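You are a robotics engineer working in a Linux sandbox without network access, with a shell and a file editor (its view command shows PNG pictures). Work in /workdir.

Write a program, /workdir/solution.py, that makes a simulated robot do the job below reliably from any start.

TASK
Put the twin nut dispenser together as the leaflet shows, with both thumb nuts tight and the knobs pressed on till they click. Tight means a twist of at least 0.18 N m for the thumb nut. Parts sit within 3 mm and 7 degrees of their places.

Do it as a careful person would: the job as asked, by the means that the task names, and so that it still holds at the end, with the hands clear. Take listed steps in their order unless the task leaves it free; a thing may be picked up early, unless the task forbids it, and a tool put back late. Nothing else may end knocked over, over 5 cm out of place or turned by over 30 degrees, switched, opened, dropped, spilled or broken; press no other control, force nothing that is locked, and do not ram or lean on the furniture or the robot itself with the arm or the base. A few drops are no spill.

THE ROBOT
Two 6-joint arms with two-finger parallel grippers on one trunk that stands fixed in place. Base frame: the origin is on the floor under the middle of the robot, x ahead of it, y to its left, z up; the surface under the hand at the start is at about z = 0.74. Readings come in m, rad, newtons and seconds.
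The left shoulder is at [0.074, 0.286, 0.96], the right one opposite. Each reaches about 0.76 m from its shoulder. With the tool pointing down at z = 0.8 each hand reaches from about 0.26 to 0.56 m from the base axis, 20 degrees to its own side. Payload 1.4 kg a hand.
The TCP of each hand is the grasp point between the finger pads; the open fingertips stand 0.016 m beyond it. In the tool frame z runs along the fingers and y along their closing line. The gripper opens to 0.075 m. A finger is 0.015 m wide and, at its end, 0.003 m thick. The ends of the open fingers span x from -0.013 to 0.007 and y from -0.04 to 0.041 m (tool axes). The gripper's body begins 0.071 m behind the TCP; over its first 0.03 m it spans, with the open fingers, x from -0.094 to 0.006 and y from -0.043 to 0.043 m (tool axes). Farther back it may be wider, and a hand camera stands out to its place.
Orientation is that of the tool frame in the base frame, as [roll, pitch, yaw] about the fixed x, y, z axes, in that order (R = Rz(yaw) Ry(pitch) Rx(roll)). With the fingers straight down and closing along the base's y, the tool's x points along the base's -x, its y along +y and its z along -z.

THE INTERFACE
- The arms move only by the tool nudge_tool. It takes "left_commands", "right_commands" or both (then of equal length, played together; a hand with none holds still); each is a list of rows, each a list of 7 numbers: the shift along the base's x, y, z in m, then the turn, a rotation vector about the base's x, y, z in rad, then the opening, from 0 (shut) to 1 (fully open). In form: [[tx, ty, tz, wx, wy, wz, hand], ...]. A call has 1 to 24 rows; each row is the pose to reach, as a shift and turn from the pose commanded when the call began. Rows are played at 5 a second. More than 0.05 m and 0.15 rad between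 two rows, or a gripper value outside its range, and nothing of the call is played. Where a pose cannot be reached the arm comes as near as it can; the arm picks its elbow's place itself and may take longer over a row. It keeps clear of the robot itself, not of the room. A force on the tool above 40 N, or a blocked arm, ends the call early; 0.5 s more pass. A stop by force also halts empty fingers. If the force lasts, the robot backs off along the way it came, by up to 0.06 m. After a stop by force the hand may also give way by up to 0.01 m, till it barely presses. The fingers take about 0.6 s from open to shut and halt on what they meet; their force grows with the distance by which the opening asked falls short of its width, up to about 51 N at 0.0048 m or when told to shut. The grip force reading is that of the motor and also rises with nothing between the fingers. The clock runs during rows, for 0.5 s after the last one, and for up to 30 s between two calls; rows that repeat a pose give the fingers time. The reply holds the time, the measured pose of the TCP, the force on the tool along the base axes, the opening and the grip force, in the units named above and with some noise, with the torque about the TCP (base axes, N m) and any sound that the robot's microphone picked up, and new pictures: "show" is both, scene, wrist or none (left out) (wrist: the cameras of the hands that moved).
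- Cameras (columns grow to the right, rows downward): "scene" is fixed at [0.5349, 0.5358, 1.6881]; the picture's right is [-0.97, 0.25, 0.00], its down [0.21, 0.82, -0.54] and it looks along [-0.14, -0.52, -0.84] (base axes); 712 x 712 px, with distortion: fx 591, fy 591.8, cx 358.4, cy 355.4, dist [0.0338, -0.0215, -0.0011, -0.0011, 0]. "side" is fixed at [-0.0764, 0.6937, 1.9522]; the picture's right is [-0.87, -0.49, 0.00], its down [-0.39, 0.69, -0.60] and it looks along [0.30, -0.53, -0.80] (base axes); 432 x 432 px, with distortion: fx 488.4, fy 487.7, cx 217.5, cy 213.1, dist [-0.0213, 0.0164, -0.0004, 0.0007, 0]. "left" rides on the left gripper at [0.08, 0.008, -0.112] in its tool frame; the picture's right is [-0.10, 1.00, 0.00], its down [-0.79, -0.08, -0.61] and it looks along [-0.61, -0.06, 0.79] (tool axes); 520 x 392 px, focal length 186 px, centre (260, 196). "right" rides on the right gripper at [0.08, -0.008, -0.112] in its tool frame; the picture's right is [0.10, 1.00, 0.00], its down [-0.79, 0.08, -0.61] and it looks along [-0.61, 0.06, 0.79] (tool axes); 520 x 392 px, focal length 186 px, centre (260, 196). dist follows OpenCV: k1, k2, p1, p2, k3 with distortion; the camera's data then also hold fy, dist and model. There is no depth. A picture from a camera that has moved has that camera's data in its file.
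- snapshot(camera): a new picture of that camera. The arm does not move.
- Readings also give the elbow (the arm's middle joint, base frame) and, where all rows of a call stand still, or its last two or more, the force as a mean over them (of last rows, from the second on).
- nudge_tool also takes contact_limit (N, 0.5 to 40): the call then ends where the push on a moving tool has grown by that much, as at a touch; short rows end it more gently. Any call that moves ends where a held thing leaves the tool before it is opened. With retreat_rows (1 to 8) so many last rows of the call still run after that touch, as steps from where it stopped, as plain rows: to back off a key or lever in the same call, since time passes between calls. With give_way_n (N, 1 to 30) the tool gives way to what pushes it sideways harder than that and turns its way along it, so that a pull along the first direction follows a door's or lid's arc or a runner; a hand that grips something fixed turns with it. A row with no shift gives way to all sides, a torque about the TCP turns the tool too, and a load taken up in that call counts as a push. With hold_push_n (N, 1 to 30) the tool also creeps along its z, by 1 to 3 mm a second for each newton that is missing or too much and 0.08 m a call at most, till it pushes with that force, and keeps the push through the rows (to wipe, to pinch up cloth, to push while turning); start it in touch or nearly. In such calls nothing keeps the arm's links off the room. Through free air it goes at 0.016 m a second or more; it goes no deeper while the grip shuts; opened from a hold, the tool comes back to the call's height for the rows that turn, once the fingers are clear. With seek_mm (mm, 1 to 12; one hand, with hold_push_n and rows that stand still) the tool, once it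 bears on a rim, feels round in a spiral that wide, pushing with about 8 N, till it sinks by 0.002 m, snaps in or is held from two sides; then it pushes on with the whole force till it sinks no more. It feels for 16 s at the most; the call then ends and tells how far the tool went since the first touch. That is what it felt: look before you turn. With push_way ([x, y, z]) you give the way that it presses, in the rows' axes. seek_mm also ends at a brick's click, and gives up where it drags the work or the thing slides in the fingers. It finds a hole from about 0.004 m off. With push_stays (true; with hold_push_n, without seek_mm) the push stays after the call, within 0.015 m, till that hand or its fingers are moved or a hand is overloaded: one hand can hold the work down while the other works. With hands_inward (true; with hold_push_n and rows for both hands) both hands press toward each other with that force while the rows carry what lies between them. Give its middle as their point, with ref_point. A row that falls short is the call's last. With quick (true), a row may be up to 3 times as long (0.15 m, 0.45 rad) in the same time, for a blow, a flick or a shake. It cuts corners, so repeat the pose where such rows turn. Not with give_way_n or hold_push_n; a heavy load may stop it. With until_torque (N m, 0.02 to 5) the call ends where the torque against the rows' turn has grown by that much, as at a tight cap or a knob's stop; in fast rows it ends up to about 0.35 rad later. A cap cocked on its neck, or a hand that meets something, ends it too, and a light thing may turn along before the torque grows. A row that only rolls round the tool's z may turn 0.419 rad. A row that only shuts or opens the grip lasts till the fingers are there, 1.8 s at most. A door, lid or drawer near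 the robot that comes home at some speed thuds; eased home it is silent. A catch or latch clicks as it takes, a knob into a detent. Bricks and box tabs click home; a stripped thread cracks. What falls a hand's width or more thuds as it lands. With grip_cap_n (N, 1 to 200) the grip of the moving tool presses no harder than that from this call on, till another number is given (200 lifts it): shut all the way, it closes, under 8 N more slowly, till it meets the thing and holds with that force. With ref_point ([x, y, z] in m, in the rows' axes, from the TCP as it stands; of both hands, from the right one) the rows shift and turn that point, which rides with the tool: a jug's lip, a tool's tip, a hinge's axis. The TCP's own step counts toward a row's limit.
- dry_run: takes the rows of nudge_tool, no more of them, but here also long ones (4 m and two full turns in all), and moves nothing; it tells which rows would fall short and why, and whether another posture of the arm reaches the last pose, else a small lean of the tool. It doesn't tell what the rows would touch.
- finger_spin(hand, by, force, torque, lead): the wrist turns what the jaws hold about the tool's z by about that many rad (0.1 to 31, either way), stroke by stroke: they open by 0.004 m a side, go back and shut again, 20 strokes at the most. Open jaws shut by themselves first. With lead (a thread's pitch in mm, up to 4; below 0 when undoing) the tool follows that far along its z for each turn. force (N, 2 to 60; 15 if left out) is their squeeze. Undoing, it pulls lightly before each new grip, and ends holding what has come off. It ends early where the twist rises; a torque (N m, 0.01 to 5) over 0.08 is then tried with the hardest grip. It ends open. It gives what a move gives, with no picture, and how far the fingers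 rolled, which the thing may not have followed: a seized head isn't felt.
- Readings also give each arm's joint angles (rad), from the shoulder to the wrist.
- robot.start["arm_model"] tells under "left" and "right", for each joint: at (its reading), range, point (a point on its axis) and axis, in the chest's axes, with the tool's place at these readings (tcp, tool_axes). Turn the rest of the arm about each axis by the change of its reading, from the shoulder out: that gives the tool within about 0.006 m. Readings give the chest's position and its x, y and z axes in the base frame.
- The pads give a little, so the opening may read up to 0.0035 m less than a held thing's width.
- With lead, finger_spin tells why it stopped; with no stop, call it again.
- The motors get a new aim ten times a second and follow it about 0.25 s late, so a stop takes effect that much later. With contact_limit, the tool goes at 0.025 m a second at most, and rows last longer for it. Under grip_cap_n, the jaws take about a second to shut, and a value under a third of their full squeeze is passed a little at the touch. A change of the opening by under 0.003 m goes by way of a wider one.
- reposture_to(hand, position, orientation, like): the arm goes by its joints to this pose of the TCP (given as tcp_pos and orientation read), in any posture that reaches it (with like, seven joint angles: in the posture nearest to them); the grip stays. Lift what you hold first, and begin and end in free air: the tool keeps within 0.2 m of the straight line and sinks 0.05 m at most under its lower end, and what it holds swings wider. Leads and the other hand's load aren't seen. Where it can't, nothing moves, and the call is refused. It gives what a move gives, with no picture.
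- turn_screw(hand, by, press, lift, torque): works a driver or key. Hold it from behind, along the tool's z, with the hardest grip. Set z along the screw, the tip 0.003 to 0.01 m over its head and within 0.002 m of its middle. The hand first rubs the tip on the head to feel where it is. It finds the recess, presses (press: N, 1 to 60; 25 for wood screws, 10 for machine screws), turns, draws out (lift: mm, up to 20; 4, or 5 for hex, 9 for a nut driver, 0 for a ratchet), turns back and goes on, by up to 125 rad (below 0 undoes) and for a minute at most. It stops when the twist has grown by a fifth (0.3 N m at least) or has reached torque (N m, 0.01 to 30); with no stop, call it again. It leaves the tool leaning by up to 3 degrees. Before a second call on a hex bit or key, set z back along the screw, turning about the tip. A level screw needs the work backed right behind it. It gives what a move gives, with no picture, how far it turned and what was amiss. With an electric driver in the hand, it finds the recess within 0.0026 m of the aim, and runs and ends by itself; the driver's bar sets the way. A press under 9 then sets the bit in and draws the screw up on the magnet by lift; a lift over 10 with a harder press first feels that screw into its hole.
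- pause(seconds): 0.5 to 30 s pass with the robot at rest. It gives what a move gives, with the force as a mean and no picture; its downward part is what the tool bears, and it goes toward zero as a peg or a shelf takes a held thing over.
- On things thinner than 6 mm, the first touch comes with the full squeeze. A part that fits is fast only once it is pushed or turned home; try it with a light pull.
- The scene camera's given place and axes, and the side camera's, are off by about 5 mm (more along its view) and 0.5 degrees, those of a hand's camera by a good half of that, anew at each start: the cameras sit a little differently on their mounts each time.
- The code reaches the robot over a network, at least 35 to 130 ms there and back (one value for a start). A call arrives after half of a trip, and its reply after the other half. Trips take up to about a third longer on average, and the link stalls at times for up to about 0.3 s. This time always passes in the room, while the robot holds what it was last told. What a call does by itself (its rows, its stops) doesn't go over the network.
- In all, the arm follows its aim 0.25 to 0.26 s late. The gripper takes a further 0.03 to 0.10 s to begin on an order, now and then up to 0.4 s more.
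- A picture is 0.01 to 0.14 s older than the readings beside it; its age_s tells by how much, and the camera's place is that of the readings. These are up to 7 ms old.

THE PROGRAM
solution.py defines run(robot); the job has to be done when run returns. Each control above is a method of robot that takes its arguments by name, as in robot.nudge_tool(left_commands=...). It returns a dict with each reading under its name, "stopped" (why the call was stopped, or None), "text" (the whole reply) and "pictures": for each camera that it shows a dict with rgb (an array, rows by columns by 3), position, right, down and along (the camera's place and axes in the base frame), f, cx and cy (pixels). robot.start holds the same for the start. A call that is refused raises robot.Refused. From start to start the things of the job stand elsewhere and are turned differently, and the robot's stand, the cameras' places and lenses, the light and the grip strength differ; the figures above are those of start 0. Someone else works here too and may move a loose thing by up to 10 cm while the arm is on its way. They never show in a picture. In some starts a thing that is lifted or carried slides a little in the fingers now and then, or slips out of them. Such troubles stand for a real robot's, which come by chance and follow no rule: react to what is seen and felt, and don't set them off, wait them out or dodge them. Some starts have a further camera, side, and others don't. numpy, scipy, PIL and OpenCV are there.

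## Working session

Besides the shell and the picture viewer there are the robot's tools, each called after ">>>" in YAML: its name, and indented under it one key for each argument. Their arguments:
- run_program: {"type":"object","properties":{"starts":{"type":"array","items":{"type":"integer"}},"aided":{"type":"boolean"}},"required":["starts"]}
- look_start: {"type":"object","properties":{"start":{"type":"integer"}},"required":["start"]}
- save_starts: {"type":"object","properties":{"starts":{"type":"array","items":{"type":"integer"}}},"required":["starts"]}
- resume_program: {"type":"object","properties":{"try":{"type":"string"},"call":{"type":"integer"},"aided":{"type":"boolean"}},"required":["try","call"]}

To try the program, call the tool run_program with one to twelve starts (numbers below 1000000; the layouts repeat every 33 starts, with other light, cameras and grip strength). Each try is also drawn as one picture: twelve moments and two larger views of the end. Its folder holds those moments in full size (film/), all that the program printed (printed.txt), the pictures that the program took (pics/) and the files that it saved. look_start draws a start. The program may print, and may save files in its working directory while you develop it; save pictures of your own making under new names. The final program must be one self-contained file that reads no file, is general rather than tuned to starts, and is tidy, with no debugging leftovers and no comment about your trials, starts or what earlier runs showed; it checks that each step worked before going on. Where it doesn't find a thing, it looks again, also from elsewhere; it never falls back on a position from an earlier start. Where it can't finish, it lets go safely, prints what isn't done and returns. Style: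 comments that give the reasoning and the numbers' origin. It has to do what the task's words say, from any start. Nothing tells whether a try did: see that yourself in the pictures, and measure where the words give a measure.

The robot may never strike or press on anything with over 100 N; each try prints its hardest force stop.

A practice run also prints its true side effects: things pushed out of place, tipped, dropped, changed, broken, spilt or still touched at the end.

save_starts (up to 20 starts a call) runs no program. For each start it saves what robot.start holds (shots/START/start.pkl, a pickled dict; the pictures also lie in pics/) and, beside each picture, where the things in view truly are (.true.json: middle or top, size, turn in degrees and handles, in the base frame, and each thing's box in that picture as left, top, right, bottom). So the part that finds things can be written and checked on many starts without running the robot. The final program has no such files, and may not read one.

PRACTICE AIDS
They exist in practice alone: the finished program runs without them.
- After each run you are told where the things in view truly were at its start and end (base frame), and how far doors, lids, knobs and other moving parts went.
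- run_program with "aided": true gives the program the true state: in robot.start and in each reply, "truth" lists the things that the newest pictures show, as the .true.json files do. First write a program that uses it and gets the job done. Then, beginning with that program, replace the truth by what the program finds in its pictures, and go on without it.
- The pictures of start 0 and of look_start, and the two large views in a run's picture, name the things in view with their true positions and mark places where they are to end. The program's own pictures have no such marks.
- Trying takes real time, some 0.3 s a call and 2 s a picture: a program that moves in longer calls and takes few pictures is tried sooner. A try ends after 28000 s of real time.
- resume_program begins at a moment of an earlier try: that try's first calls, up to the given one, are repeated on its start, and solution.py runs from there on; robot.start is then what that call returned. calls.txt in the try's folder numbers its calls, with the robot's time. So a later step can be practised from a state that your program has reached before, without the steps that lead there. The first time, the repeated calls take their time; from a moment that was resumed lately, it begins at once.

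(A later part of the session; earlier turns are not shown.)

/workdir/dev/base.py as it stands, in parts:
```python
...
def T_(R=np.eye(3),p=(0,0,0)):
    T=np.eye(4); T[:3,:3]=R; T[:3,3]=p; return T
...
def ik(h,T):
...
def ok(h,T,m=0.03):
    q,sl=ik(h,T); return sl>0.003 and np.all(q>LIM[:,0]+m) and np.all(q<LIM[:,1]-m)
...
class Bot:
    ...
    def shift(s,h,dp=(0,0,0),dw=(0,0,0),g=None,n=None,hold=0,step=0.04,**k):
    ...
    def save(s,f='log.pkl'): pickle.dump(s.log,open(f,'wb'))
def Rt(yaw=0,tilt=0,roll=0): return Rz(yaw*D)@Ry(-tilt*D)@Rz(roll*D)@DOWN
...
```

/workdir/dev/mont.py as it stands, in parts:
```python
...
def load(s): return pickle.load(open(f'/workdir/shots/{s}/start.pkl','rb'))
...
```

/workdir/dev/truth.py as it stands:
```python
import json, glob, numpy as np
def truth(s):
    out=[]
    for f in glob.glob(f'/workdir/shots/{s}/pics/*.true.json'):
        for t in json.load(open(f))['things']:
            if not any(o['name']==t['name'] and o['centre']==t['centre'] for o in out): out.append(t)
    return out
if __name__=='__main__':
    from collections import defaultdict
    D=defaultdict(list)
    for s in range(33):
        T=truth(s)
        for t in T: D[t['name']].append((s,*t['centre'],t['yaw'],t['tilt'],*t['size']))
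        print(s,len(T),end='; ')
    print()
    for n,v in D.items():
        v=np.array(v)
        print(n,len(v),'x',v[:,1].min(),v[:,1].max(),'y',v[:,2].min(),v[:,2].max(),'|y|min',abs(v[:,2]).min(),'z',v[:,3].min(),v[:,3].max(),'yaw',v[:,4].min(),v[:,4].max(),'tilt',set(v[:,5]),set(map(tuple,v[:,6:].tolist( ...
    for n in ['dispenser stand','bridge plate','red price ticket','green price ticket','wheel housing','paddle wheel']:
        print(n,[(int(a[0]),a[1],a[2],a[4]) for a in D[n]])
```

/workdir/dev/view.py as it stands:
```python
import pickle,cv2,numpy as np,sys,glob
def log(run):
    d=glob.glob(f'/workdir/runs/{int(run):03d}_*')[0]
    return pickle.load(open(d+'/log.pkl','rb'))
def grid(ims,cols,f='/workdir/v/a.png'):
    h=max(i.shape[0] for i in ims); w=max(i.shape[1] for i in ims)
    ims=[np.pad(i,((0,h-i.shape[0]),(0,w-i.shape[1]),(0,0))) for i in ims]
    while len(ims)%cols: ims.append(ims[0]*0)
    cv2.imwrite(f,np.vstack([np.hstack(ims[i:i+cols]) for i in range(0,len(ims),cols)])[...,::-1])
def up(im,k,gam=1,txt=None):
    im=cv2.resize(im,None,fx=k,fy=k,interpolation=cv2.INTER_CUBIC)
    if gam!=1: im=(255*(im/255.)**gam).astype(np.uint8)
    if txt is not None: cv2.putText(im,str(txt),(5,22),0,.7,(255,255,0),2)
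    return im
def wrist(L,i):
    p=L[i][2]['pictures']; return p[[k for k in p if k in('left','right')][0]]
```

View /workdir/v/a.png

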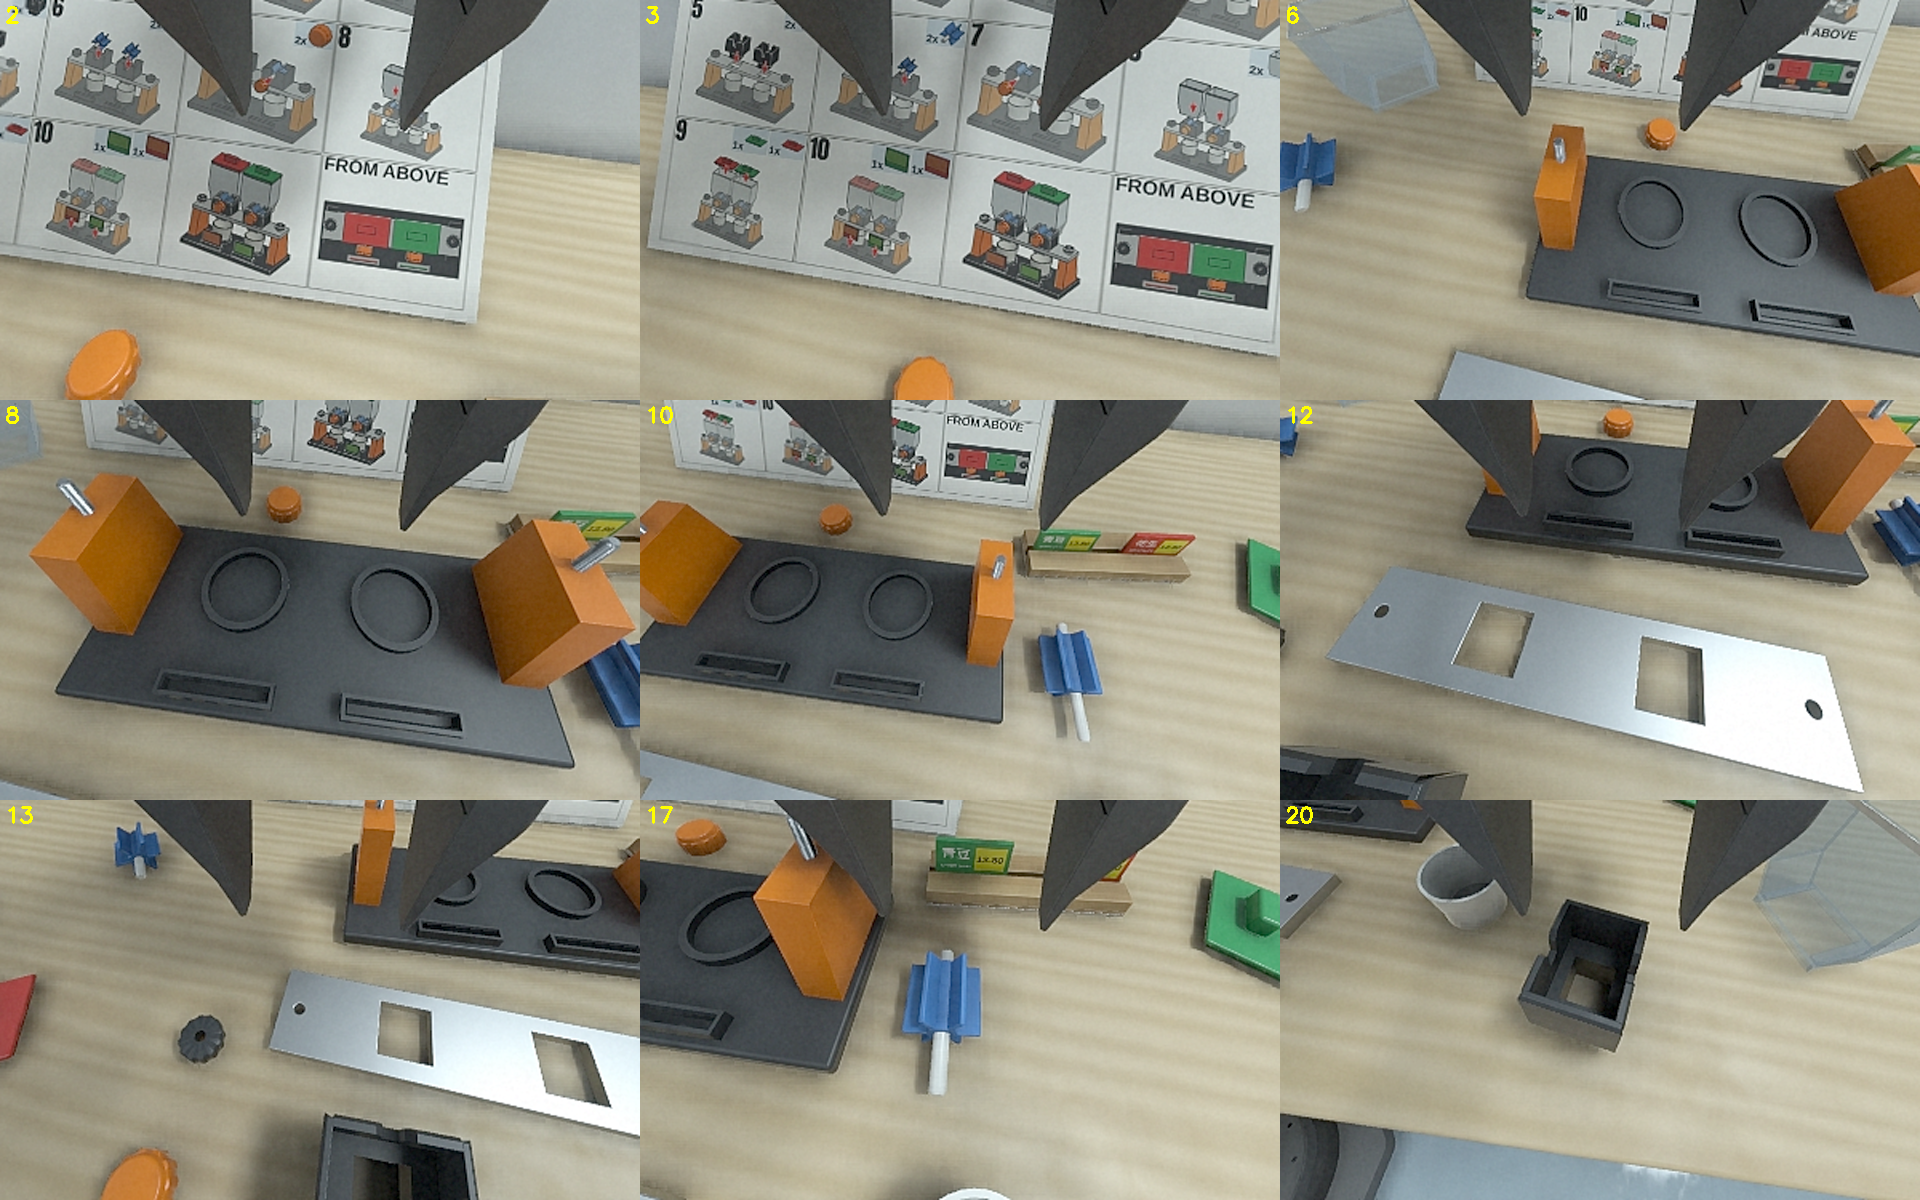

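View /workdir/v/b.png

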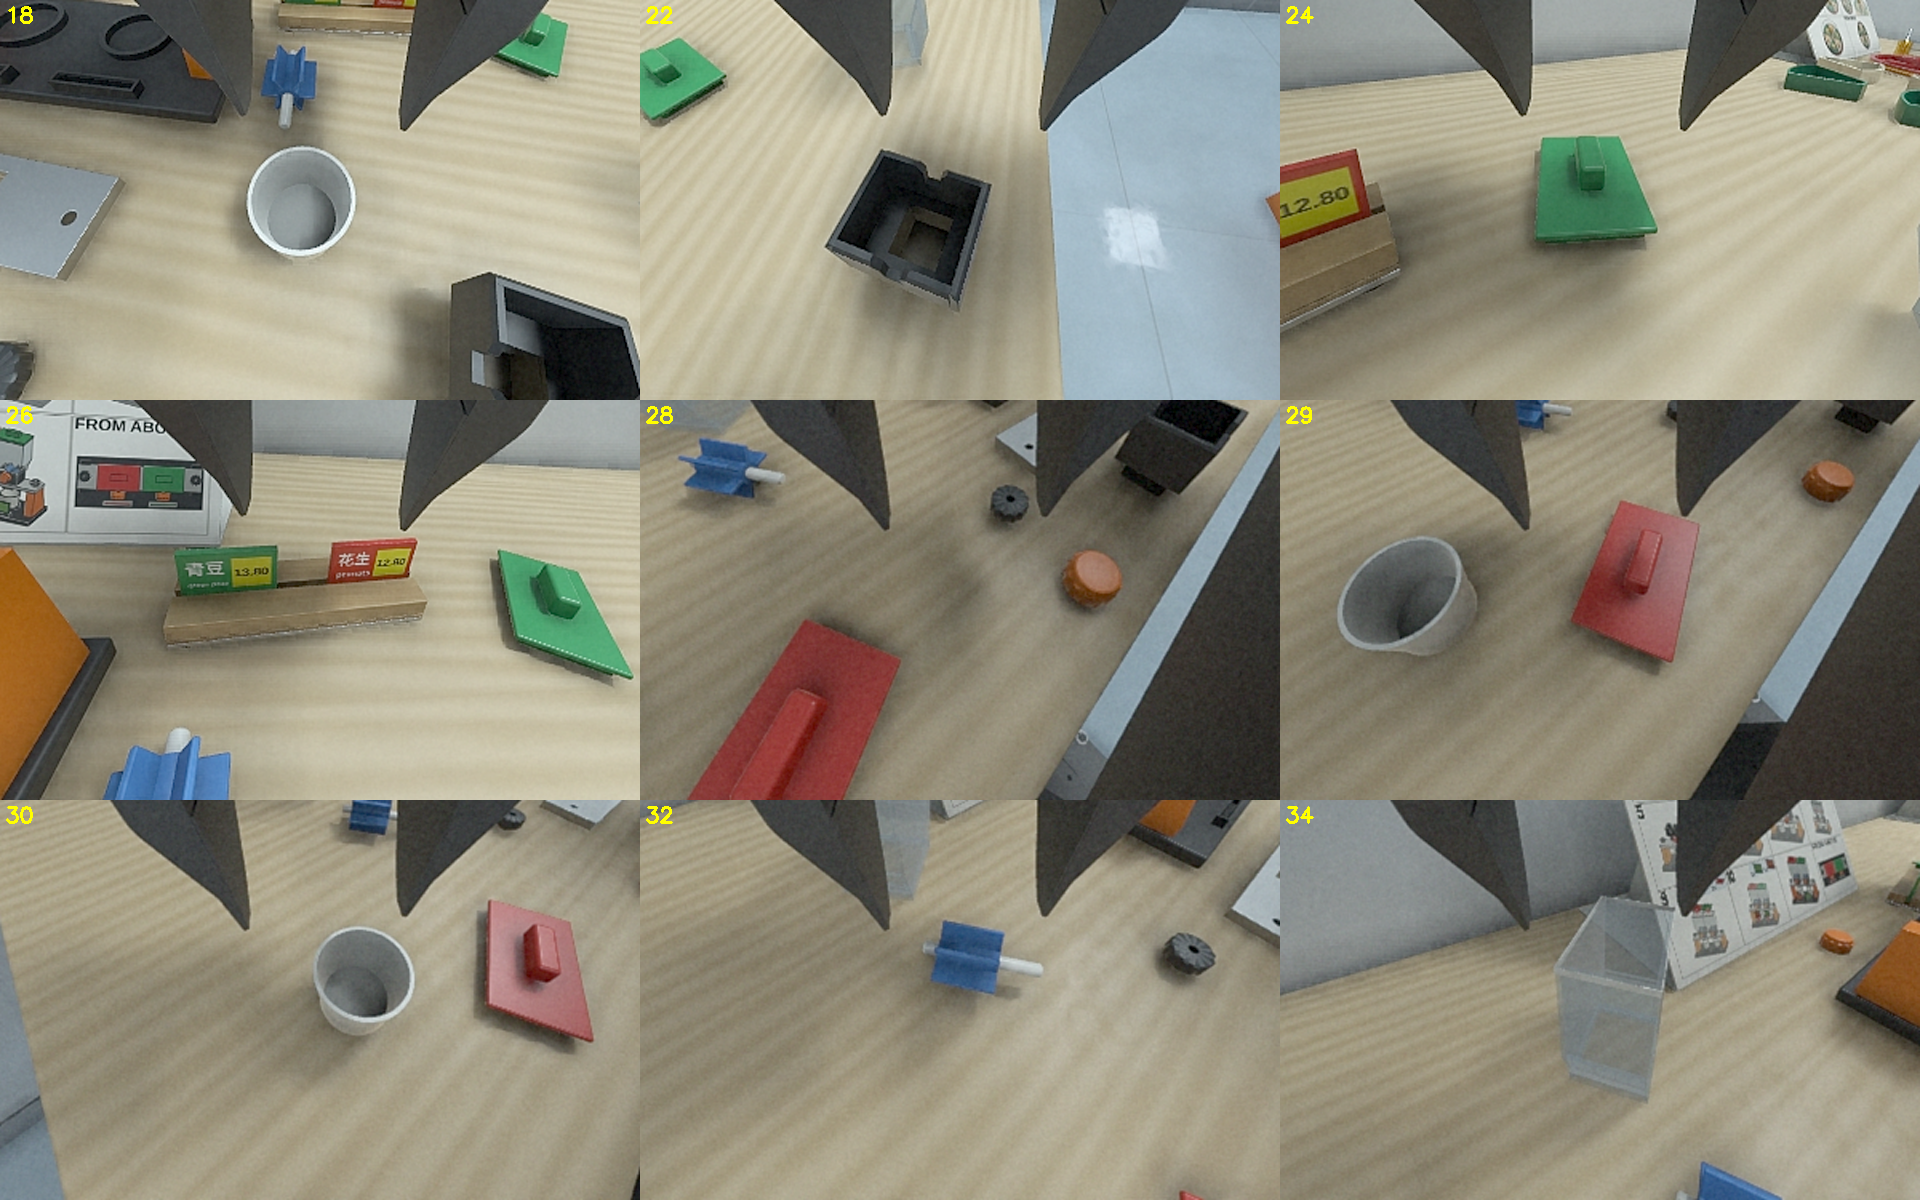

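```bash
cd /workdir; cat > solution.py <<'E'
import sys, os
sys.path.insert(0,'/workdir/dev')
from base import *
CAM=np.array([.08,0,-.112])
def run(robot):
    b=Bot(robot); h='right'; t0=time.time()
    def go(h,p,yaw=0,tilt=0,roll=0,show='wrist',**k):
        T=T_(Rt(yaw,tilt,roll),p); 
        if not ok(h,T): print('unreach',p,yaw,tilt,ik(h,T)); return
        r=b.go(h,T,hold=1,show=show,**k); print(len(b.log)-1,p,yaw,tilt,(b.T(h)[:3,3]-p)*1000,round(time.time()-t0,1))
    try:
        # housing at .235,-.643 ; views from low
        go(h,(.3,-.60,.88),-60,0,show='none')
        go(h,(.25,-.70,.86),-70,25)
        go(h,(.28,-.72,.84),-60,35)
        go(h,(.28,-.72,.87),-70,30,show='none')
        go(h,(.17,-.70,.87),-100,30,show='none')
        go(h,(.16,-.71,.79),-100,30)
        go(h,(.15,-.76,.80),-100,35)
        go(h,(.16,-.71,.88),-100,20,show='none')
        go(h,(.24,-.645,.87),-100,0,show='none')
        go(h,(.24,-.70,.82),-100,0)
        go(h,(.24,-.70,.88),-70,0,show='none')
        # hopper at .313,-.805
        go(h,(.32,-.80,.90),-60,25)
        go(h,(.34,-.85,.89),-60,35)
        go(h,(.40,-.76,.88),-60,35,show='none')
        go(h,(.41,-.81,.80),-60,35)
        go(h,(.41,-.72,.79),-60,30)
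        go(h,(.41,-.72,.93),-60,30,show='none')
        go(h,(.40,-.46,.93),0,0,show='none')
        go(h,(.42,-.454,.88),0,0)
        go(h,(.42,-.454,.80),0,0)
        r=b.shift(h,g=0,hold=4,show='wrist'); print(r['text'])
        r=b.shift(h,(0.07,0,0),n=10,hold=2,show='both'); print(r['text'])
        r=b.shift(h,g=1,hold=4); r=b.shift(h,(0,0,.1))
    finally: b.save()
E
```

```text
(no output)
```

>>> run_program:
  starts: [7]

```text
start 7: the program ran to its end; ended at 37 s after 23 calls; force stops 0; side effects: none; picture: runs/006_start7/film.png
truly, at the start (base frame, m): dispenser stand middle [0.407, -0.341, 0.795], turned -90.0 degrees; bridge plate middle [0.284, -0.3, 0.745], turned -94.0 degrees; catch cup middle [0.306, 0.144, 0.761], turned 79.0 degrees; wheel housing middle [0.211, -0.235, 0.771], turned 89.0 degrees; paddle wheel middle [0.414, 0.002, 0.758], turned -55.0 degrees; hopper middle [0.531, -0.01, 0.794], turned -50.0 degrees; red hopper lid middle [0.244, 0.038, 0.754], turned -63.0 degrees; red price ticket middle [0.497, -0.615, 0.769], turned -85.0 degrees; catch cup middle [0.295, -0.548, 0.761], turned 16.0 degrees; wheel housing middle [0.235, -0.643, 0.771], turned 169.0 degrees; paddle wheel middle [0.384, -0.524, 0.758], turned -85.0 degrees; hopper middle [0.313, -0.805, 0.794], turned -157.0 degrees; green hopper lid middle [0.485, -0.743, 0.754], turned -27.0 degrees; green price ticket middle [0.489, -0.529, 0.769], turned -85.0 degrees; thumb nut middle [0.265, -0.125, 0.748], turned -157.0 degrees; wheel knob middle [0.197, -0.122, 0.749], turned 167.0 degrees
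truly, at the end (base frame, m): dispenser stand middle [0.415, -0.343, 0.795], turned -86.0 degrees; bridge plate middle [0.284, -0.3, 0.745], turned -94.0 degrees; catch cup middle [0.306, 0.144, 0.761], turned 79.0 degrees; wheel housing middle [0.211, -0.235, 0.771], turned 89.0 degrees; paddle wheel middle [0.414, 0.002, 0.758], turned -55.0 degrees; hopper middle [0.531, -0.01, 0.794], turned -50.0 degrees; red hopper lid middle [0.244, 0.038, 0.754], turned -63.0 degrees; red price ticket middle [0.497, -0.615, 0.769], turned -85.0 degrees; catch cup middle [0.295, -0.548, 0.761], turned 16.0 degrees; wheel housing middle [0.235, -0.643, 0.771], turned 169.0 degrees; paddle wheel middle [0.384, -0.524, 0.758], turned -85.0 degrees; hopper middle [0.307, -0.781, 0.794], turned -164.0 degrees; green hopper lid middle [0.485, -0.743, 0.754], turned -27.0 degrees; green price ticket middle [0.489, -0.529, 0.769], turned -85.0 degrees; thumb nut middle [0.265, -0.125, 0.748], turned -157.0 degrees; wheel knob middle [0.197, -0.122, 0.749], turned 167.0 degrees
 -100 35 [5.4 2.8 3.3] 8.6
8 (0.16, -0.71, 0.88) -100 20 [-0.6 -0.8 -8.3] 9.8
9 (0.24, -0.645, 0.87) -100 0 [-4.2 -0.1  1.9] 10.5
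10 (0.24, -0.7, 0.82) -100 0 [-1.1  3.7  2.4] 11.7
11 (0.24, -0.7, 0.88) -70 0 [-2.7 -1.1 -2.9] 12.6
12 (0.32, -0.8, 0.9) -60 25 [-2.2 -3.4 10.5] 14.4
unreach (0.34, -0.85, 0.89) -60 35 (array([-1.1055,  1.271 ,  0.2441,  1.0164,  1.5374, -0.0478]), np.float64(-0.002104900654714137))
13 (0.4, -0.76, 0.88) -60 35 [ -3.4  10.4 -20.7] 15.2
14 (0.41, -0.81, 0.8) -60 35 [ 14.3 -10.7  33.1] 16.8
15 (0.41, -0.72, 0.79) -60 30 [ 4.  -1.2 -4.5] 18.3
16 (0.41, -0.72, 0.93) -60 30 [  2.8   2.9 -14. ] 19.6
17 (0.4, -0.46, 0.93) 0 0 [ 4.4 -1.7 -7.4] 20.7
18 (0.42, -0.454, 0.88) 0 0 [ 0.  -1.3 10.1] 22.1
19 (0.42, -0.454, 0.8) 0 0 [-0.7 -2.1  7.5] 23.7
time_s: 30.4
left_tcp_pos: [0.2697, -0.0138, 0.9734]
left_orientation: [-3.128, -0.002, 3.126]
left_wrist_force: [-0.4, 0.2, 0.1]
left_mean force: [-0.07, -0.06, -0.08]
left_moment: [0.0, 0.0, 0.0]
left_width: 0.075
left_grasp_force: 0.1
left_joint angles: [0.887, 0.517, 0.0, 1.197, 1.417, 1.56, 0.871]
left_elbow: [0.1549, 0.1831, 1.1901]
right_tcp_pos: [0.4206, -0.4539, 0.807]
right_orientation: [3.138, 0.005, 3.133]
right_wrist_force: [0.9, -2.2, 3.1]
right_mean force: [0.66, -1.95, 2.53]
right_moment: [0.69, 0.29, -0.22]
right_width: 0.0222
right_grasp_force: 56.2
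right_joint angles: [-0.367, 0.761, 0.0, 1.471, 0.904, 1.566, -0.358]
right_elbow: [0.2489, -0.3719, 1.151]
right joints allow a turn about the tool's z of: [2.443, -1.745]
chest position: [0.0001, -0.0001, 0.96]
chest axes: [[1.0, 0.0, 0.0], [0.0, 1.0, 0.0001], [0.0, -0.0001, 1.0]]
time_s: 33.4
left_tcp_pos: [0.2697, -0.0138, 0.9734]
left_orientation: [-3.128, -0.002, 3.126]
left_wrist_force: [-0.9, -0.7, -0.8]
left_mean force: [0.11, 0.03, 0.29]
left_moment: [0.03, 0.04, 0.01]
left_width: 0.075
left_grasp_force: 0.1
left_joint angles: [0.887, 0.517, 0.0, 1.197, 1.417, 1.56, 0.871]
left_elbow: [0.1549, 0.1831, 1.1901]
right_tcp_pos: [0.4469, -0.4562, 0.8123]
right_orientation: [3.112, -0.152, -3.096]
right_wrist_force: [-14.0, 1.6, 2.6]
right_mean force: [-13.83, 0.54, 2.52]
right_moment: [0.21, -0.44, 0.49]
right_width: 0.022
right_grasp_force: 55.5
right_joint angles: [-0.333, 1.033, 0.0, 0.986, 1.274, 1.599, -0.374]
right_elbow: [0.2932, -0.381, 1.0952]
right joints allow a turn about the tool's z of: [2.443, -1.745]
chest position: [-0.0001, -0.0001, 0.96]
chest axes: [[1.0, 0.0, 0.0002], [0.0, 1.0, 0.0], [-0.0002, 0.0, 1.0]]
```

```bash
cd /workdir; python3 - <<'E'
import sys; sys.path.insert(0,'/workdir/dev')
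from view import *
L=log(6)
grid([up(wrist(L,i)['rgb'][:250,60:460][::-1,::-1],1.6,.55,i) for i in (2,3,6,7,10,12,14,15,20)],3)
E
```

```text
(no output)
```

View /workdir/v/a.png

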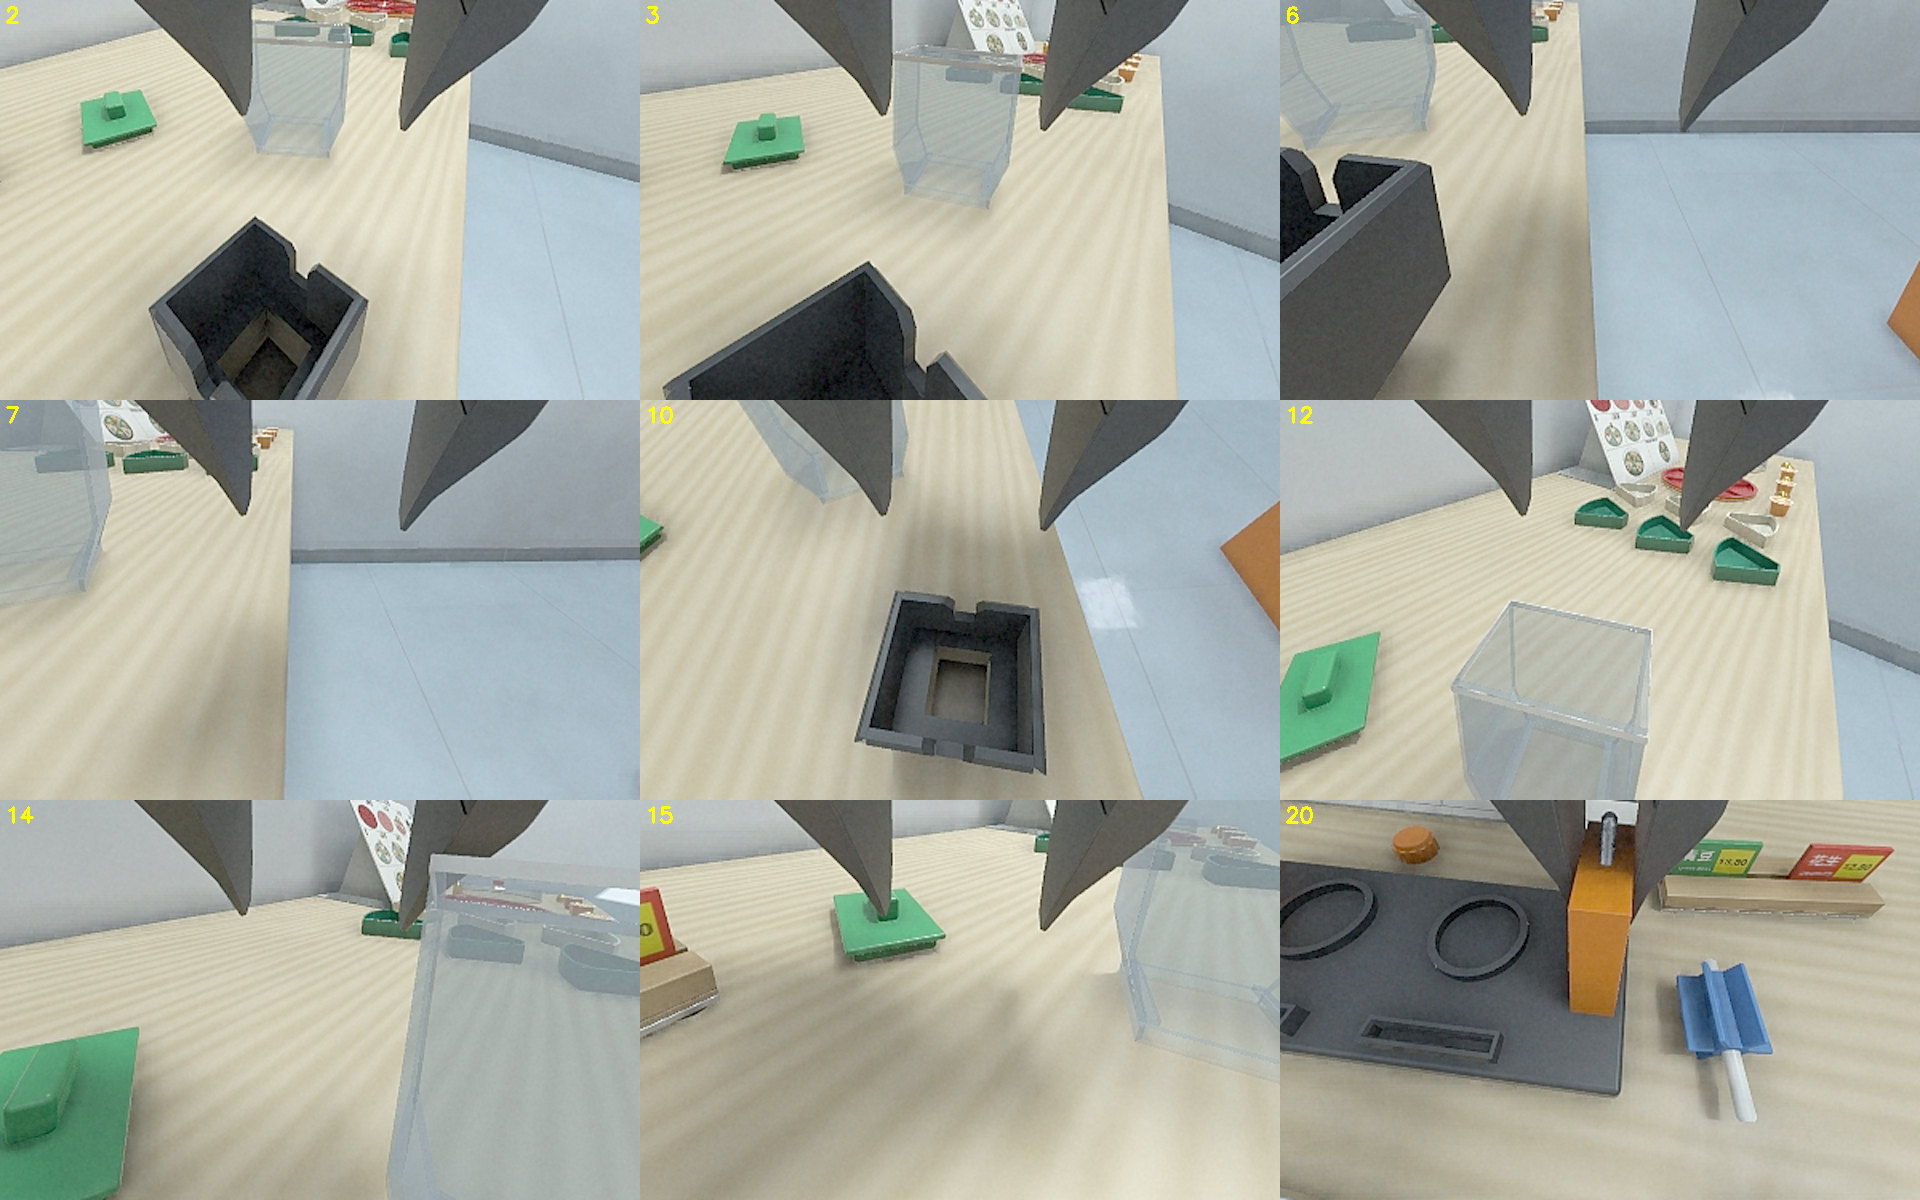

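```bash
cd /workdir; mkdir -p src; cat > src/10_geom.py <<'E'
import cv2
import numpy as np
from scipy.spatial.transform import Rotation

MM = 0.001
DEG = np.pi / 180
EX, EY, EZ = np.eye(3)


# ------------------------------------------------------------------ rigid motions

def rot(vector):
    return cv2.Rodrigues(np.asarray(vector, float).reshape(3, 1))[0]


def rotvec(matrix):
    return Rotation.from_matrix(matrix).as_rotvec()


def frame(p=(0, 0, 0), R=None):
    T = np.eye(4)
    T[:3, 3] = p
    if R is not None:
        T[:3, :3] = R
    return T


def turned(vector):
    return frame(R=rot(vector))


def planar(x, y, z, yaw):
    return frame((x, y, z), rot(yaw * EZ))


def inverse(T):
    return frame(-T[:3, :3].T @ T[:3, 3], T[:3, :3].T)


def apply(T, points):
    return np.asarray(points, float) @ T[:3, :3].T + T[:3, 3]


def nudged(T, step):
    """T shifted by step[:3] and turned about its own origin by step[3:], both in the outer axes."""
    return frame(T[:3, 3] + step[:3], rot(step[3:]) @ T[:3, :3])


def difference(A, B):
    """The step that nudges B onto A."""
    return np.r_[A[:3, 3] - B[:3, 3], rotvec(A[:3, :3] @ B[:3, :3].T)]


def yaw_of(T):
    return np.arctan2(T[1, 0], T[0, 0])


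def wrap(angle, period=2 * np.pi):
    return (angle + period / 2) % period - period / 2


def norm(v):
    return float(np.linalg.norm(v))


# ------------------------------------------------------------------ meshes (given in mm)

def circle(r, z, x=0, y=0, n=24):
    a = (np.arange(n) / n - 1 / 8) * 2 * np.pi
    return np.c_[x + r * np.cos(a), y + r * np.sin(a), np.full(n, z)]


def rectangle(w, d, z, x=0, y=0, n=4):
    corners = np.array([[1, -1], [1, 1], [-1, 1], [-1, -1], [1, -1]]) * [w / 2, d / 2] + [x, y]
    t = np.arange(n) * 4 / n
    return np.c_[np.interp(t, range(5), corners[:, 0]), np.interp(t, range(5), corners[:, 1]), np.full(n, z)]


def loft(stuff, *rings, tube=False):
    """A solid skinned over rings that run up its outside (and, for a tube, down its inside)."""
    n, m = len(rings[0]), len(rings)
    faces = []
    for k in range(m if tube else m - 1):
        a, b = k * n, (k + 1) % m * n
        for i in range(n):
            j = (i + 1) % n
            faces += [(a + i, a + j, b + j), (a + i, b + j, b + i)]
    if not tube:
        top = (m - 1) * n
        for i in range(1, n - 1):
            faces += [(0, i + 1, i), (top, top + i, top + i + 1)]
    return np.vstack(rings), np.array(faces), stuff


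def placed(solid, T):
    return apply(T, solid[0]), solid[1], solid[2]


class Mesh:
    """A union of solids, with the edges that can show in a picture."""

    def __init__(self, *solids):
        starts = np.cumsum([0] + [len(s[0]) for s in solids])
        self.points = np.vstack([s[0] for s in solids]) * MM
        self.faces = np.vstack([s[1] + k for s, k in zip(solids, starts)])
        self.stuff = np.concatenate([np.full(len(s[1]), s[2]) for s in solids])
        a, b, c = self.points[self.faces].transpose(1, 0, 2)
        self.normals = np.cross(b - a, c - a)
        self.normals /= np.linalg.norm(self.normals, axis=1, keepdims=True) + 1e-18
        sides = {}
        for f, (i, j, k) in enumerate(self.faces.tolist()):
            for pair in (i, j), (j, k), (k, i):
                sides.setdefault((min(pair), max(pair)), []).append(f)
        edges = np.array([(*pair, *fs) for pair, fs in sides.items() if len(fs) == 2])
        bend = np.einsum("ij,ij->i", self.normals[edges[:, 2]], self.normals[edges[:, 3]])
        self.edges = edges[bend < 0.9995]
        # Gentler bends are facets of a round surface: they show only as its outline.
        self.sharp = bend[bend < 0.9995] < np.cos(24 * DEG)
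        self.low, self.high = self.points.min(0), self.points.max(0)
E
cat > src/30_vision.py <<'E'


# ------------------------------------------------------------------ pictures and model fitting

class View:
    """One picture, freed of lens distortion, with the camera's pose (x right, y down, z along)."""

    def __init__(self, picture):
        rgb = np.ascontiguousarray(picture["rgb"])
        self.f, self.c = float(picture["f"]), np.array([picture["cx"], picture["cy"]], float) - 0.5
        if "dist" in picture:
            K = np.array([[self.f, 0, self.c[0]], [0, self.f, self.c[1]], [0, 0, 1]])
            given = K.copy()
            given[1, 1] = picture["fy"]
            maps = cv2.initUndistortRectifyMap(given, np.array(picture["dist"], float), None, K,
                                               rgb.shape[1::-1], cv2.CV_32FC1)
            rgb = cv2.remap(rgb, *maps, cv2.INTER_CUBIC, borderMode=cv2.BORDER_REPLICATE)
        self.rgb = rgb
        self.size = np.array(rgb.shape[1::-1])
        u, _, vt = np.linalg.svd(np.array([picture["right"], picture["down"], picture["along"]]).T)
        self.told = frame(picture["position"], u @ vt)
        self.T = self.told.copy()
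        # The power lifts the weak edges of the black parts.
        self.tone = cv2.GaussianBlur(255 * (rgb.astype(np.float32) / 255) ** 0.8, (0, 0), 0.6)
        self.blockers = []

    def pixels(self, local):
        return local[:, :2] / np.maximum(local[:, 2:], 1e-4) * self.f + self.c

    def project(self, points):
        return self.pixels(apply(inverse(self.T), points))

    def rays(self, pixels):
        return np.c_[(pixels - self.c) / self.f, np.ones(len(pixels))]

    def at_height(self, pixels, z):
        way = self.rays(np.atleast_2d(pixels)) @ self.T[:3, :3].T
        return self.T[:3, 3] + way * ((z - self.T[2, 3]) / np.minimum(way[:, 2], -1e-3))[:, None]

    def inside(self, pixels, margin=2):
        return np.all((pixels > margin) & (pixels < self.size - 1 - margin), axis=-1)


def read(image, pixels):
    """Bilinear lookup at pixels of shape (rows, columns, 2)."""
    return cv2.remap(image, pixels.astype(np.float32), None, cv2.INTER_LINEAR, borderMode=cv2.BORDER_REPLICATE)


def cast(view, bodies, pixels):
    """Depth, normal and material of the nearest opaque surface behind each pixel."""
    rays = view.rays(pixels).astype(np.float32)
    near = np.zeros(len(rays), np.float32)
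    normals, stuff = np.zeros((len(rays), 3)), np.full(len(rays), NOTHING)
    for mesh, T in bodies:
        T = inverse(view.T) @ T
        points = apply(T, mesh.points)
        chosen = np.arange(len(rays))
        if points[:, 2].min() > 0.005:
            spots = view.pixels(points)
            chosen = np.flatnonzero(np.all((pixels >= spots.min(0)) & (pixels <= spots.max(0)), axis=1))
        a, b, c = points[mesh.faces].transpose(1, 0, 2)
        volume = np.einsum("ij,ij->i", a, np.cross(b, c))
        front = np.flatnonzero((volume < -1e-15) & (mesh.stuff != CLEAR))
        if not len(chosen) or not len(front):
            continue
        # A ray's weights on a triangle's corners are all positive where it hits; they sum to 1 / depth.
        a, b, c = a[front], b[front], c[front]
        w = [rays[chosen] @ (np.cross(p, q) / volume[front, None]).T.astype(np.float32)
             for p, q in ((b, c), (c, a), (a, b))]
        nearness = (w[0] + w[1] + w[2]) * (np.minimum(np.minimum(w[0], w[1]), w[2]) > -1e-4)
        face = nearness.argmax(1)
        nearness = nearness[np.arange(len(face)), face]
        nearer = nearness > near[chosen]
        chosen, face = chosen[nearer], front[face[nearer]]
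        near[chosen] = nearness[nearer]
        normals[chosen], stuff[chosen] = mesh.normals[face] @ T[:3, :3].T, mesh.stuff[face]
    return 1 / np.maximum(near, 0.01), normals, stuff


class Outline:
    """Points along the edges of some bodies that a view should show."""

    def __init__(self, view, bodies, others=(), spacing=3.0):
        parts = []
        for index, (mesh, T) in enumerate(bodies):
            T = inverse(view.T) @ T
            points = apply(T, mesh.points)
            a, b = points[mesh.edges[:, 0]], points[mesh.edges[:, 1]]
            facing = np.einsum("ikj,ij->ik", mesh.normals[mesh.edges[:, 2:]] @ T[:3, :3].T, a) < 0
            clear = mesh.stuff[mesh.edges[:, 2]] == CLEAR
            shown = (facing[:, 0] != facing[:, 1]) | (mesh.sharp & (facing[:, 0] | clear))
            shown = np.flatnonzero(shown & (np.minimum(a[:, 2], b[:, 2]) > 0.004))
            length = np.minimum(np.linalg.norm(view.pixels(a[shown]) - view.pixels(b[shown]), axis=1), 600)
            count = np.maximum(np.round(length / spacing), length > 0.8).astype(int)
            edge = np.repeat(shown, count)
            t = (np.arange(len(edge)) - np.repeat(np.cumsum(count) - count, count) + 0.5) / np.repeat(count, count)
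            t = t * a[edge, 2] / (t * a[edge, 2] + (1 - t) * b[edge, 2])
            start, end = mesh.points[mesh.edges[edge, 0]], mesh.points[mesh.edges[edge, 1]]
            own = start + t[:, None] * (end - start)
            way = (end - start) / np.linalg.norm(end - start, axis=1, keepdims=True)
            parts.append((np.full(len(edge), index), own, way, np.repeat(length / np.maximum(count, 1), count),
                          clear[edge], edge, t))
        self.body, self.own, self.way, self.weight, self.clear, self.edge, self.t = map(np.concatenate, zip(*parts))
        self.update(view, bodies)
        self.keep(view.inside(self.pixel))
        # Look just beside each point: the edge shows if nothing is in front and its two sides differ.
        beside = np.vstack([self.pixel - 0.4 * self.normal, self.pixel + 0.4 * self.normal])
        depth, normal, stuff = cast(view, [*bodies, *others, *view.blockers], beside)
        depth, normal, self.sides = depth.reshape(2, -1), normal.reshape(2, -1, 3), stuff.reshape(2, -1).T
        z = self.local[:, 2]
        slack = 0.3 * MM + 2.0 * z / view.f
        free = (depth.min(0) > z - 2.5 * slack) & (depth.max(0) > z - slack) & np.all(self.sides != ROBOT, axis=1)
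        differ = (((normal[0] * normal[1]).sum(1) < 0.93) | (abs(depth[0] - depth[1]) > 3 * slack)
                  | (self.sides[:, 0] != self.sides[:, 1]) | self.clear)
        self.keep(free & differ)

    def keep(self, chosen):
        for name, value in vars(self).items():
            setattr(self, name, value[chosen])

    def update(self, view, bodies):
        poses = np.array([T for _, T in bodies])[self.body]
        self.world = np.einsum("nij,nj->ni", poses[:, :3, :3], self.own) + poses[:, :3, 3]
        self.local = apply(inverse(view.T), self.world)
        self.pixel = view.pixels(self.local)
        way = np.einsum("nij,nj->ni", poses[:, :3, :3], self.way) @ view.T[:3, :3]
        tangent = way[:, :2] * self.local[:, 2:] - self.local[:, :2] * way[:, 2:]
        self.normal = tangent[:, ::-1] * [-1, 1] / (np.linalg.norm(tangent, axis=1, keepdims=True) + 1e-12)

    def gradient(self, view):
        """How far each point moves along its normal, in pixels, for a metre along the base axes."""
        x, z = self.local[:, :2], self.local[:, 2:]
        return np.c_[self.normal, -(self.normal * x).sum(1, keepdims=True) / z] * view.f / z @ view.T[:3, :3].T

    def search(self, view, reach):
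        """Places of the colour steps along each normal, and how much each looks like the model's edge."""
        s = np.arange(-reach - 1, reach + 1.01, 0.5)
        line = self.pixel[:, None] + s[:, None] * self.normal[:, None]
        along = (self.normal[:, ::-1] * [-1, 1])[:, None]
        colour = sum(read(view.tone, line + k * along) for k in (-1, 0, 1)) / 3
        step = colour[:, 2:] - colour[:, :-2]
        grey = step.mean(2, keepdims=True)
        strength = np.sqrt(grey[..., 0] ** 2 + 2 * ((step - grey) ** 2).sum(2))
        left, mid, right = strength[:, :-2], strength[:, 1:-1], strength[:, 2:]
        place = s[2:-2] + 0.25 * np.clip((right - left) / np.maximum(2 * mid - left - right, 1e-6), -1, 1)
        quality = (mid > left) * (mid >= right) * mid ** 2 / (mid ** 2 + 7.0 ** 2) * (1 + np.minimum(mid, 60) / 60) / 2
        # Where the model knows which side is the darker, a step the other way round is another edge.
        expected = np.sign(SHADE[self.sides[:, 1]] - SHADE[self.sides[:, 0]])[:, None]
        quality *= np.where(expected * grey[:, 1:-1, 0] < -0.3 * mid, 0.1, 1)
        return place, quality


def match(place, quality, sigma):
    """Soft choice among the steps near each point: the mean offset and the belief in it."""
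    weight = quality * np.exp(-0.5 * (place / sigma) ** 2)
    total = weight.sum(1)
    return (weight * place).sum(1) / (total + 1e-9), total / (total + 0.08)
E
cat > dev/models0.py <<'E'
NOTHING, ROBOT, BLACK, ORANGE, METAL, WHITE, BLUE, RED, GREEN, CLEAR, WOOD, HAND = range(12)
SHADE=np.array([0,np.nan,-1,np.nan,np.nan,np.nan,np.nan,np.nan,np.nan,np.nan,np.nan,-1.])
P0={
'stand':dict(w=270,d=113,yc=-19,h=10,px=112,pw=26,pd0=66,pd1=50,ph=90,sr=3,sh=110,rx=45,ro=28,ri=24,rh=15,tx=45,ty=-56,tw=62,td=12,tiw=56,tid=6,th=18),
'plate':dict(w=262,d=54,h=10,px=112,hr=4,hx=45,hw=34,hd=34),
'cup':dict(r0=22,r1=27,h=42,t=2.5,fl=3),
'housing':dict(w=58,d=48,h=63,z0=15,sw=31,sd=31,t=4,c=2,cz=4,nw=9,nz=48,nw1=17,nz1=59,fl=19,hw=25,hd=25),
'hopper':dict(w=86,d=55,h=108,w0=66,z0=10,z1=40,t=2.5),
'lid':dict(w=88,d=57,z0=8,z1=12,pw=78,pd=47,hw=34,hd=12,h=28),
'wheel':dict(r=20,t=2.4,hub=7,y0=-18,y1=18,sr=4,s0=-46,s1=26),
'nut':dict(r=12.5,h=16,c=2,hr=3.3,rc=2),
'knob':dict(r=14.5,h=18,c=2,rc=2),
'ticket':dict(w=54,t=4,h=42),
'rack':dict(w=160,d=36,h=18,g=7,z=8),
}
class A:
    def __init__(s,d): s.__dict__.update(d)
ALONG_X=frame(R=np.array([[0,0,1],[1,0,0],[0,1,0.]]))   # ring (u,v,z) -> (z,u,v)
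ALONG_Y=turned([-np.pi/2,0,0])
def build(name,p):
    p=A(p)
    if name=='stand':
        S=[loft(BLACK,rectangle(p.w,p.d,0,0,p.yc),rectangle(p.w,p.d,p.h,0,p.yc))]
        for s in(-1,1):
            S+=[loft(ORANGE,rectangle(p.pw,p.pd0,p.h,s*p.px),rectangle(p.pw,p.pd1,p.ph,s*p.px)),
                loft(METAL,circle(p.sr,p.ph,s*p.px,n=16),circle(p.sr,p.sh,s*p.px,n=16)),
                loft(BLACK,*[circle(r,z,s*p.rx) for r,z in((p.ro,p.h),(p.ro,p.rh),(p.ri,p.rh),(p.ri,p.h))],tube=True),
                loft(BLACK,*[rectangle(w,d,z,s*p.tx,p.ty) for w,d,z in((p.tw,p.td,p.h),(p.tw,p.td,p.th),(p.tiw,p.tid,p.th),(p.tiw,p.tid,p.h))],tube=True)]
    if name=='plate':
        S=[]; m=85
        for s in(-1,1):
            S+=[loft(METAL,rectangle(m,p.d,0,s*m/2),rectangle(m,p.d,p.h,s*m/2),rectangle(p.hw,p.hd,p.h,s*p.hx),rectangle(p.hw,p.hd,0,s*p.hx),tube=True),
                loft(METAL,*[rectangle(p.w/2-m,p.d,z,s*(p.w/2+m)/2,n=16) for z in(0,p.h)],*[circle(p.hr,z,s*p.px,n=16) for z in(p.h,0)],tube=True)]
    if name=='cup':
        S=[loft(WHITE,*[circle(r,z,n=32) for r,z in((p.r0,0),(p.r1,p.h),(p.r1-p.t,p.h),(p.r0-p.t,p.fl))])]
    if name=='housing':
        S=[loft(BLACK,rectangle(p.sw,p.sd,0),rectangle(p.sw,p.sd,p.z0),rectangle(p.w,p.d,p.z0),rectangle(p.w,p.d,p.fl),rectangle(p.hw,p.hd,p.fl),rectangle(p.hw,p.hd,0),tube=True)]
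        prof=[(-p.w/2,p.h-p.cz),(-p.w/2+p.c,p.h),(-p.nw1/2,p.h),(-p.nw/2,p.nz1),(-p.nw/2+.01,p.nz)]
        prof+=[(-x,z) for x,z in prof[::-1]]
        for s in(-1,1):
            S.append(placed(loft(BLACK,*[rectangle(p.t,z-p.fl,x,s*(p.d-p.t)/2,(z+p.fl)/2) for x,z in prof]),ALONG_X))
            x=s*(p.w-p.t)/2
            S.append(loft(BLACK,rectangle(p.t,p.d-2*p.t,p.fl,x),rectangle(p.t,p.d-2*p.t,p.h-p.cz,x),rectangle(p.t-p.c,p.d-2*p.t,p.h,x-s*p.c/2)))
    if name=='hopper':
        R=[(p.w0,0),(p.w0,p.z0),(p.w,p.z1),(p.w,p.h)]
        S=[loft(CLEAR,*[rectangle(w,p.d,z) for w,z in R],rectangle(p.w-2*p.t,p.d-2*p.t,p.h))]
    if name=='lid':
        S=[loft(RED,rectangle(p.pw,p.pd,0),rectangle(p.pw,p.pd,p.z0),rectangle(p.w,p.d,p.z0),rectangle(p.w,p.d,p.z1),rectangle(p.hw,p.hd,p.z1),rectangle(p.hw,p.hd,p.h))]
    if name=='wheel':
        S=[loft(WHITE,circle(p.sr,p.s0,n=16),circle(p.sr,p.y0,n=16)),loft(WHITE,circle(p.sr,p.y1,n=16),circle(p.sr,p.s1,n=16)),loft(BLUE,circle(p.hub,p.y0,n=18),circle(p.hub,p.y1,n=18))]
        S+=[placed(loft(BLUE,rectangle(2*p.r,p.t,p.y0),rectangle(2*p.r,p.t,p.y1)),turned([0,0,k*np.pi/3])) for k in range(3)]
        S=[placed(s,ALONG_Y) for s in S]
    if name=='nut':
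        S=[loft(BLACK,*[circle(r,z) for r,z in((p.r-p.rc,0),(p.r,p.c),(p.r,p.h-p.c),(p.r-p.rc,p.h),(p.hr,p.h),(p.hr,0))],tube=True)]
    if name=='knob':
        S=[loft(ORANGE,*[circle(r,z) for r,z in((p.r-p.rc,0),(p.r,p.c),(p.r,p.h-p.c),(p.r-p.rc,p.h))])]
    if name=='ticket':
        S=[loft(RED,rectangle(p.w,p.t,0),rectangle(p.w,p.t,p.h))]
    if name=='rack':
        S=[loft(WOOD,rectangle(p.w,p.d,0),rectangle(p.w,p.d,p.z))]+[loft(WOOD,*[rectangle(p.w,(p.d-p.g)/2,z,0,s*(p.d+p.g)/4) for z in(p.z,p.h)]) for s in(-1,1)]
    return Mesh(*S)
E
cat > dev/eng.py <<'E'
import sys; sys.path.insert(0,'/workdir/dev')
for f in('src/10_geom.py','dev/models0.py','src/30_vision.py'): exec(compile(open('/workdir/'+f).read(),f,'exec'))
from view import *
from truth import truth
import json,os,copy
np.set_printoptions(precision=3,suppress=True,linewidth=170)
PAR=copy.deepcopy(P0)
if os.path.exists('/workdir/dev/par.json'):
    for k,v in json.load(open('/workdir/dev/par.json')).items(): PAR[k].update({a:b for a,b in v.items() if a in PAR[k]})
KIND={'dispenser stand':'stand','bridge plate':'plate','catch cup':'cup','wheel housing':'housing','paddle wheel':'wheel','hopper':'hopper','red hopper lid':'lid','green hopper lid':'lid','red price ticket':'ticket','green price ticket':'ticket','thumb nut':'nut','wheel knob':'knob'}
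def true_bodies(T):
    out=[]
    for t in T:
        k=KIND[t['name']]; x,y,z=t['centre']; yaw=t['yaw']*DEG
        if k=='stand':
            if yaw>0: yaw-=np.pi
            P=planar(x,y,.74,yaw)@frame((0,-PAR['stand']['yc']*MM,0))
        elif k=='wheel': P=planar(x,y,z,yaw)@frame((0,-(PAR[k]['s0']+PAR[k]['s1'])/2*MM,0))
        else: P=planar(x,y,t['foot_top_z'][0],yaw)
        out.append([k,P])
    return out
def draw(view,bodies,k=3,box=None,gam=.6,txt=None):
    o=Outline(view,bodies,spacing=2)
    im=up(view.rgb,k,gam)
    for p in o.pixel: cv2.circle(im,tuple(np.round(((p+.5)*k-.5)*4).astype(int)),3,(255,0,255),-1,shift=2)
    if box is not None: im=im[int(box[1]*k):int(box[3]*k),int(box[0]*k):int(box[2]*k)]
    im=im.copy()
    if txt is not None: cv2.putText(im,str(txt),(5,22),0,.7,(255,255,0),2)
    return im
E
python3 - <<'E'
import sys; sys.path.insert(0,'/workdir/dev')
from eng import *
import time
L=log(5); B=true_bodies(truth(7)); M={k:build(k,PAR[k]) for k in PAR}
bodies=[(M[k],T) for k,T in B]
t=time.time()
ims=[draw(View(wrist(L,i)),bodies,2,(0,0,520,230))[::-1,::-1] for i in (8,12,17,22)]
print(time.time()-t)
grid(ims,2)
E
```

```text
0.2524569034576416
```

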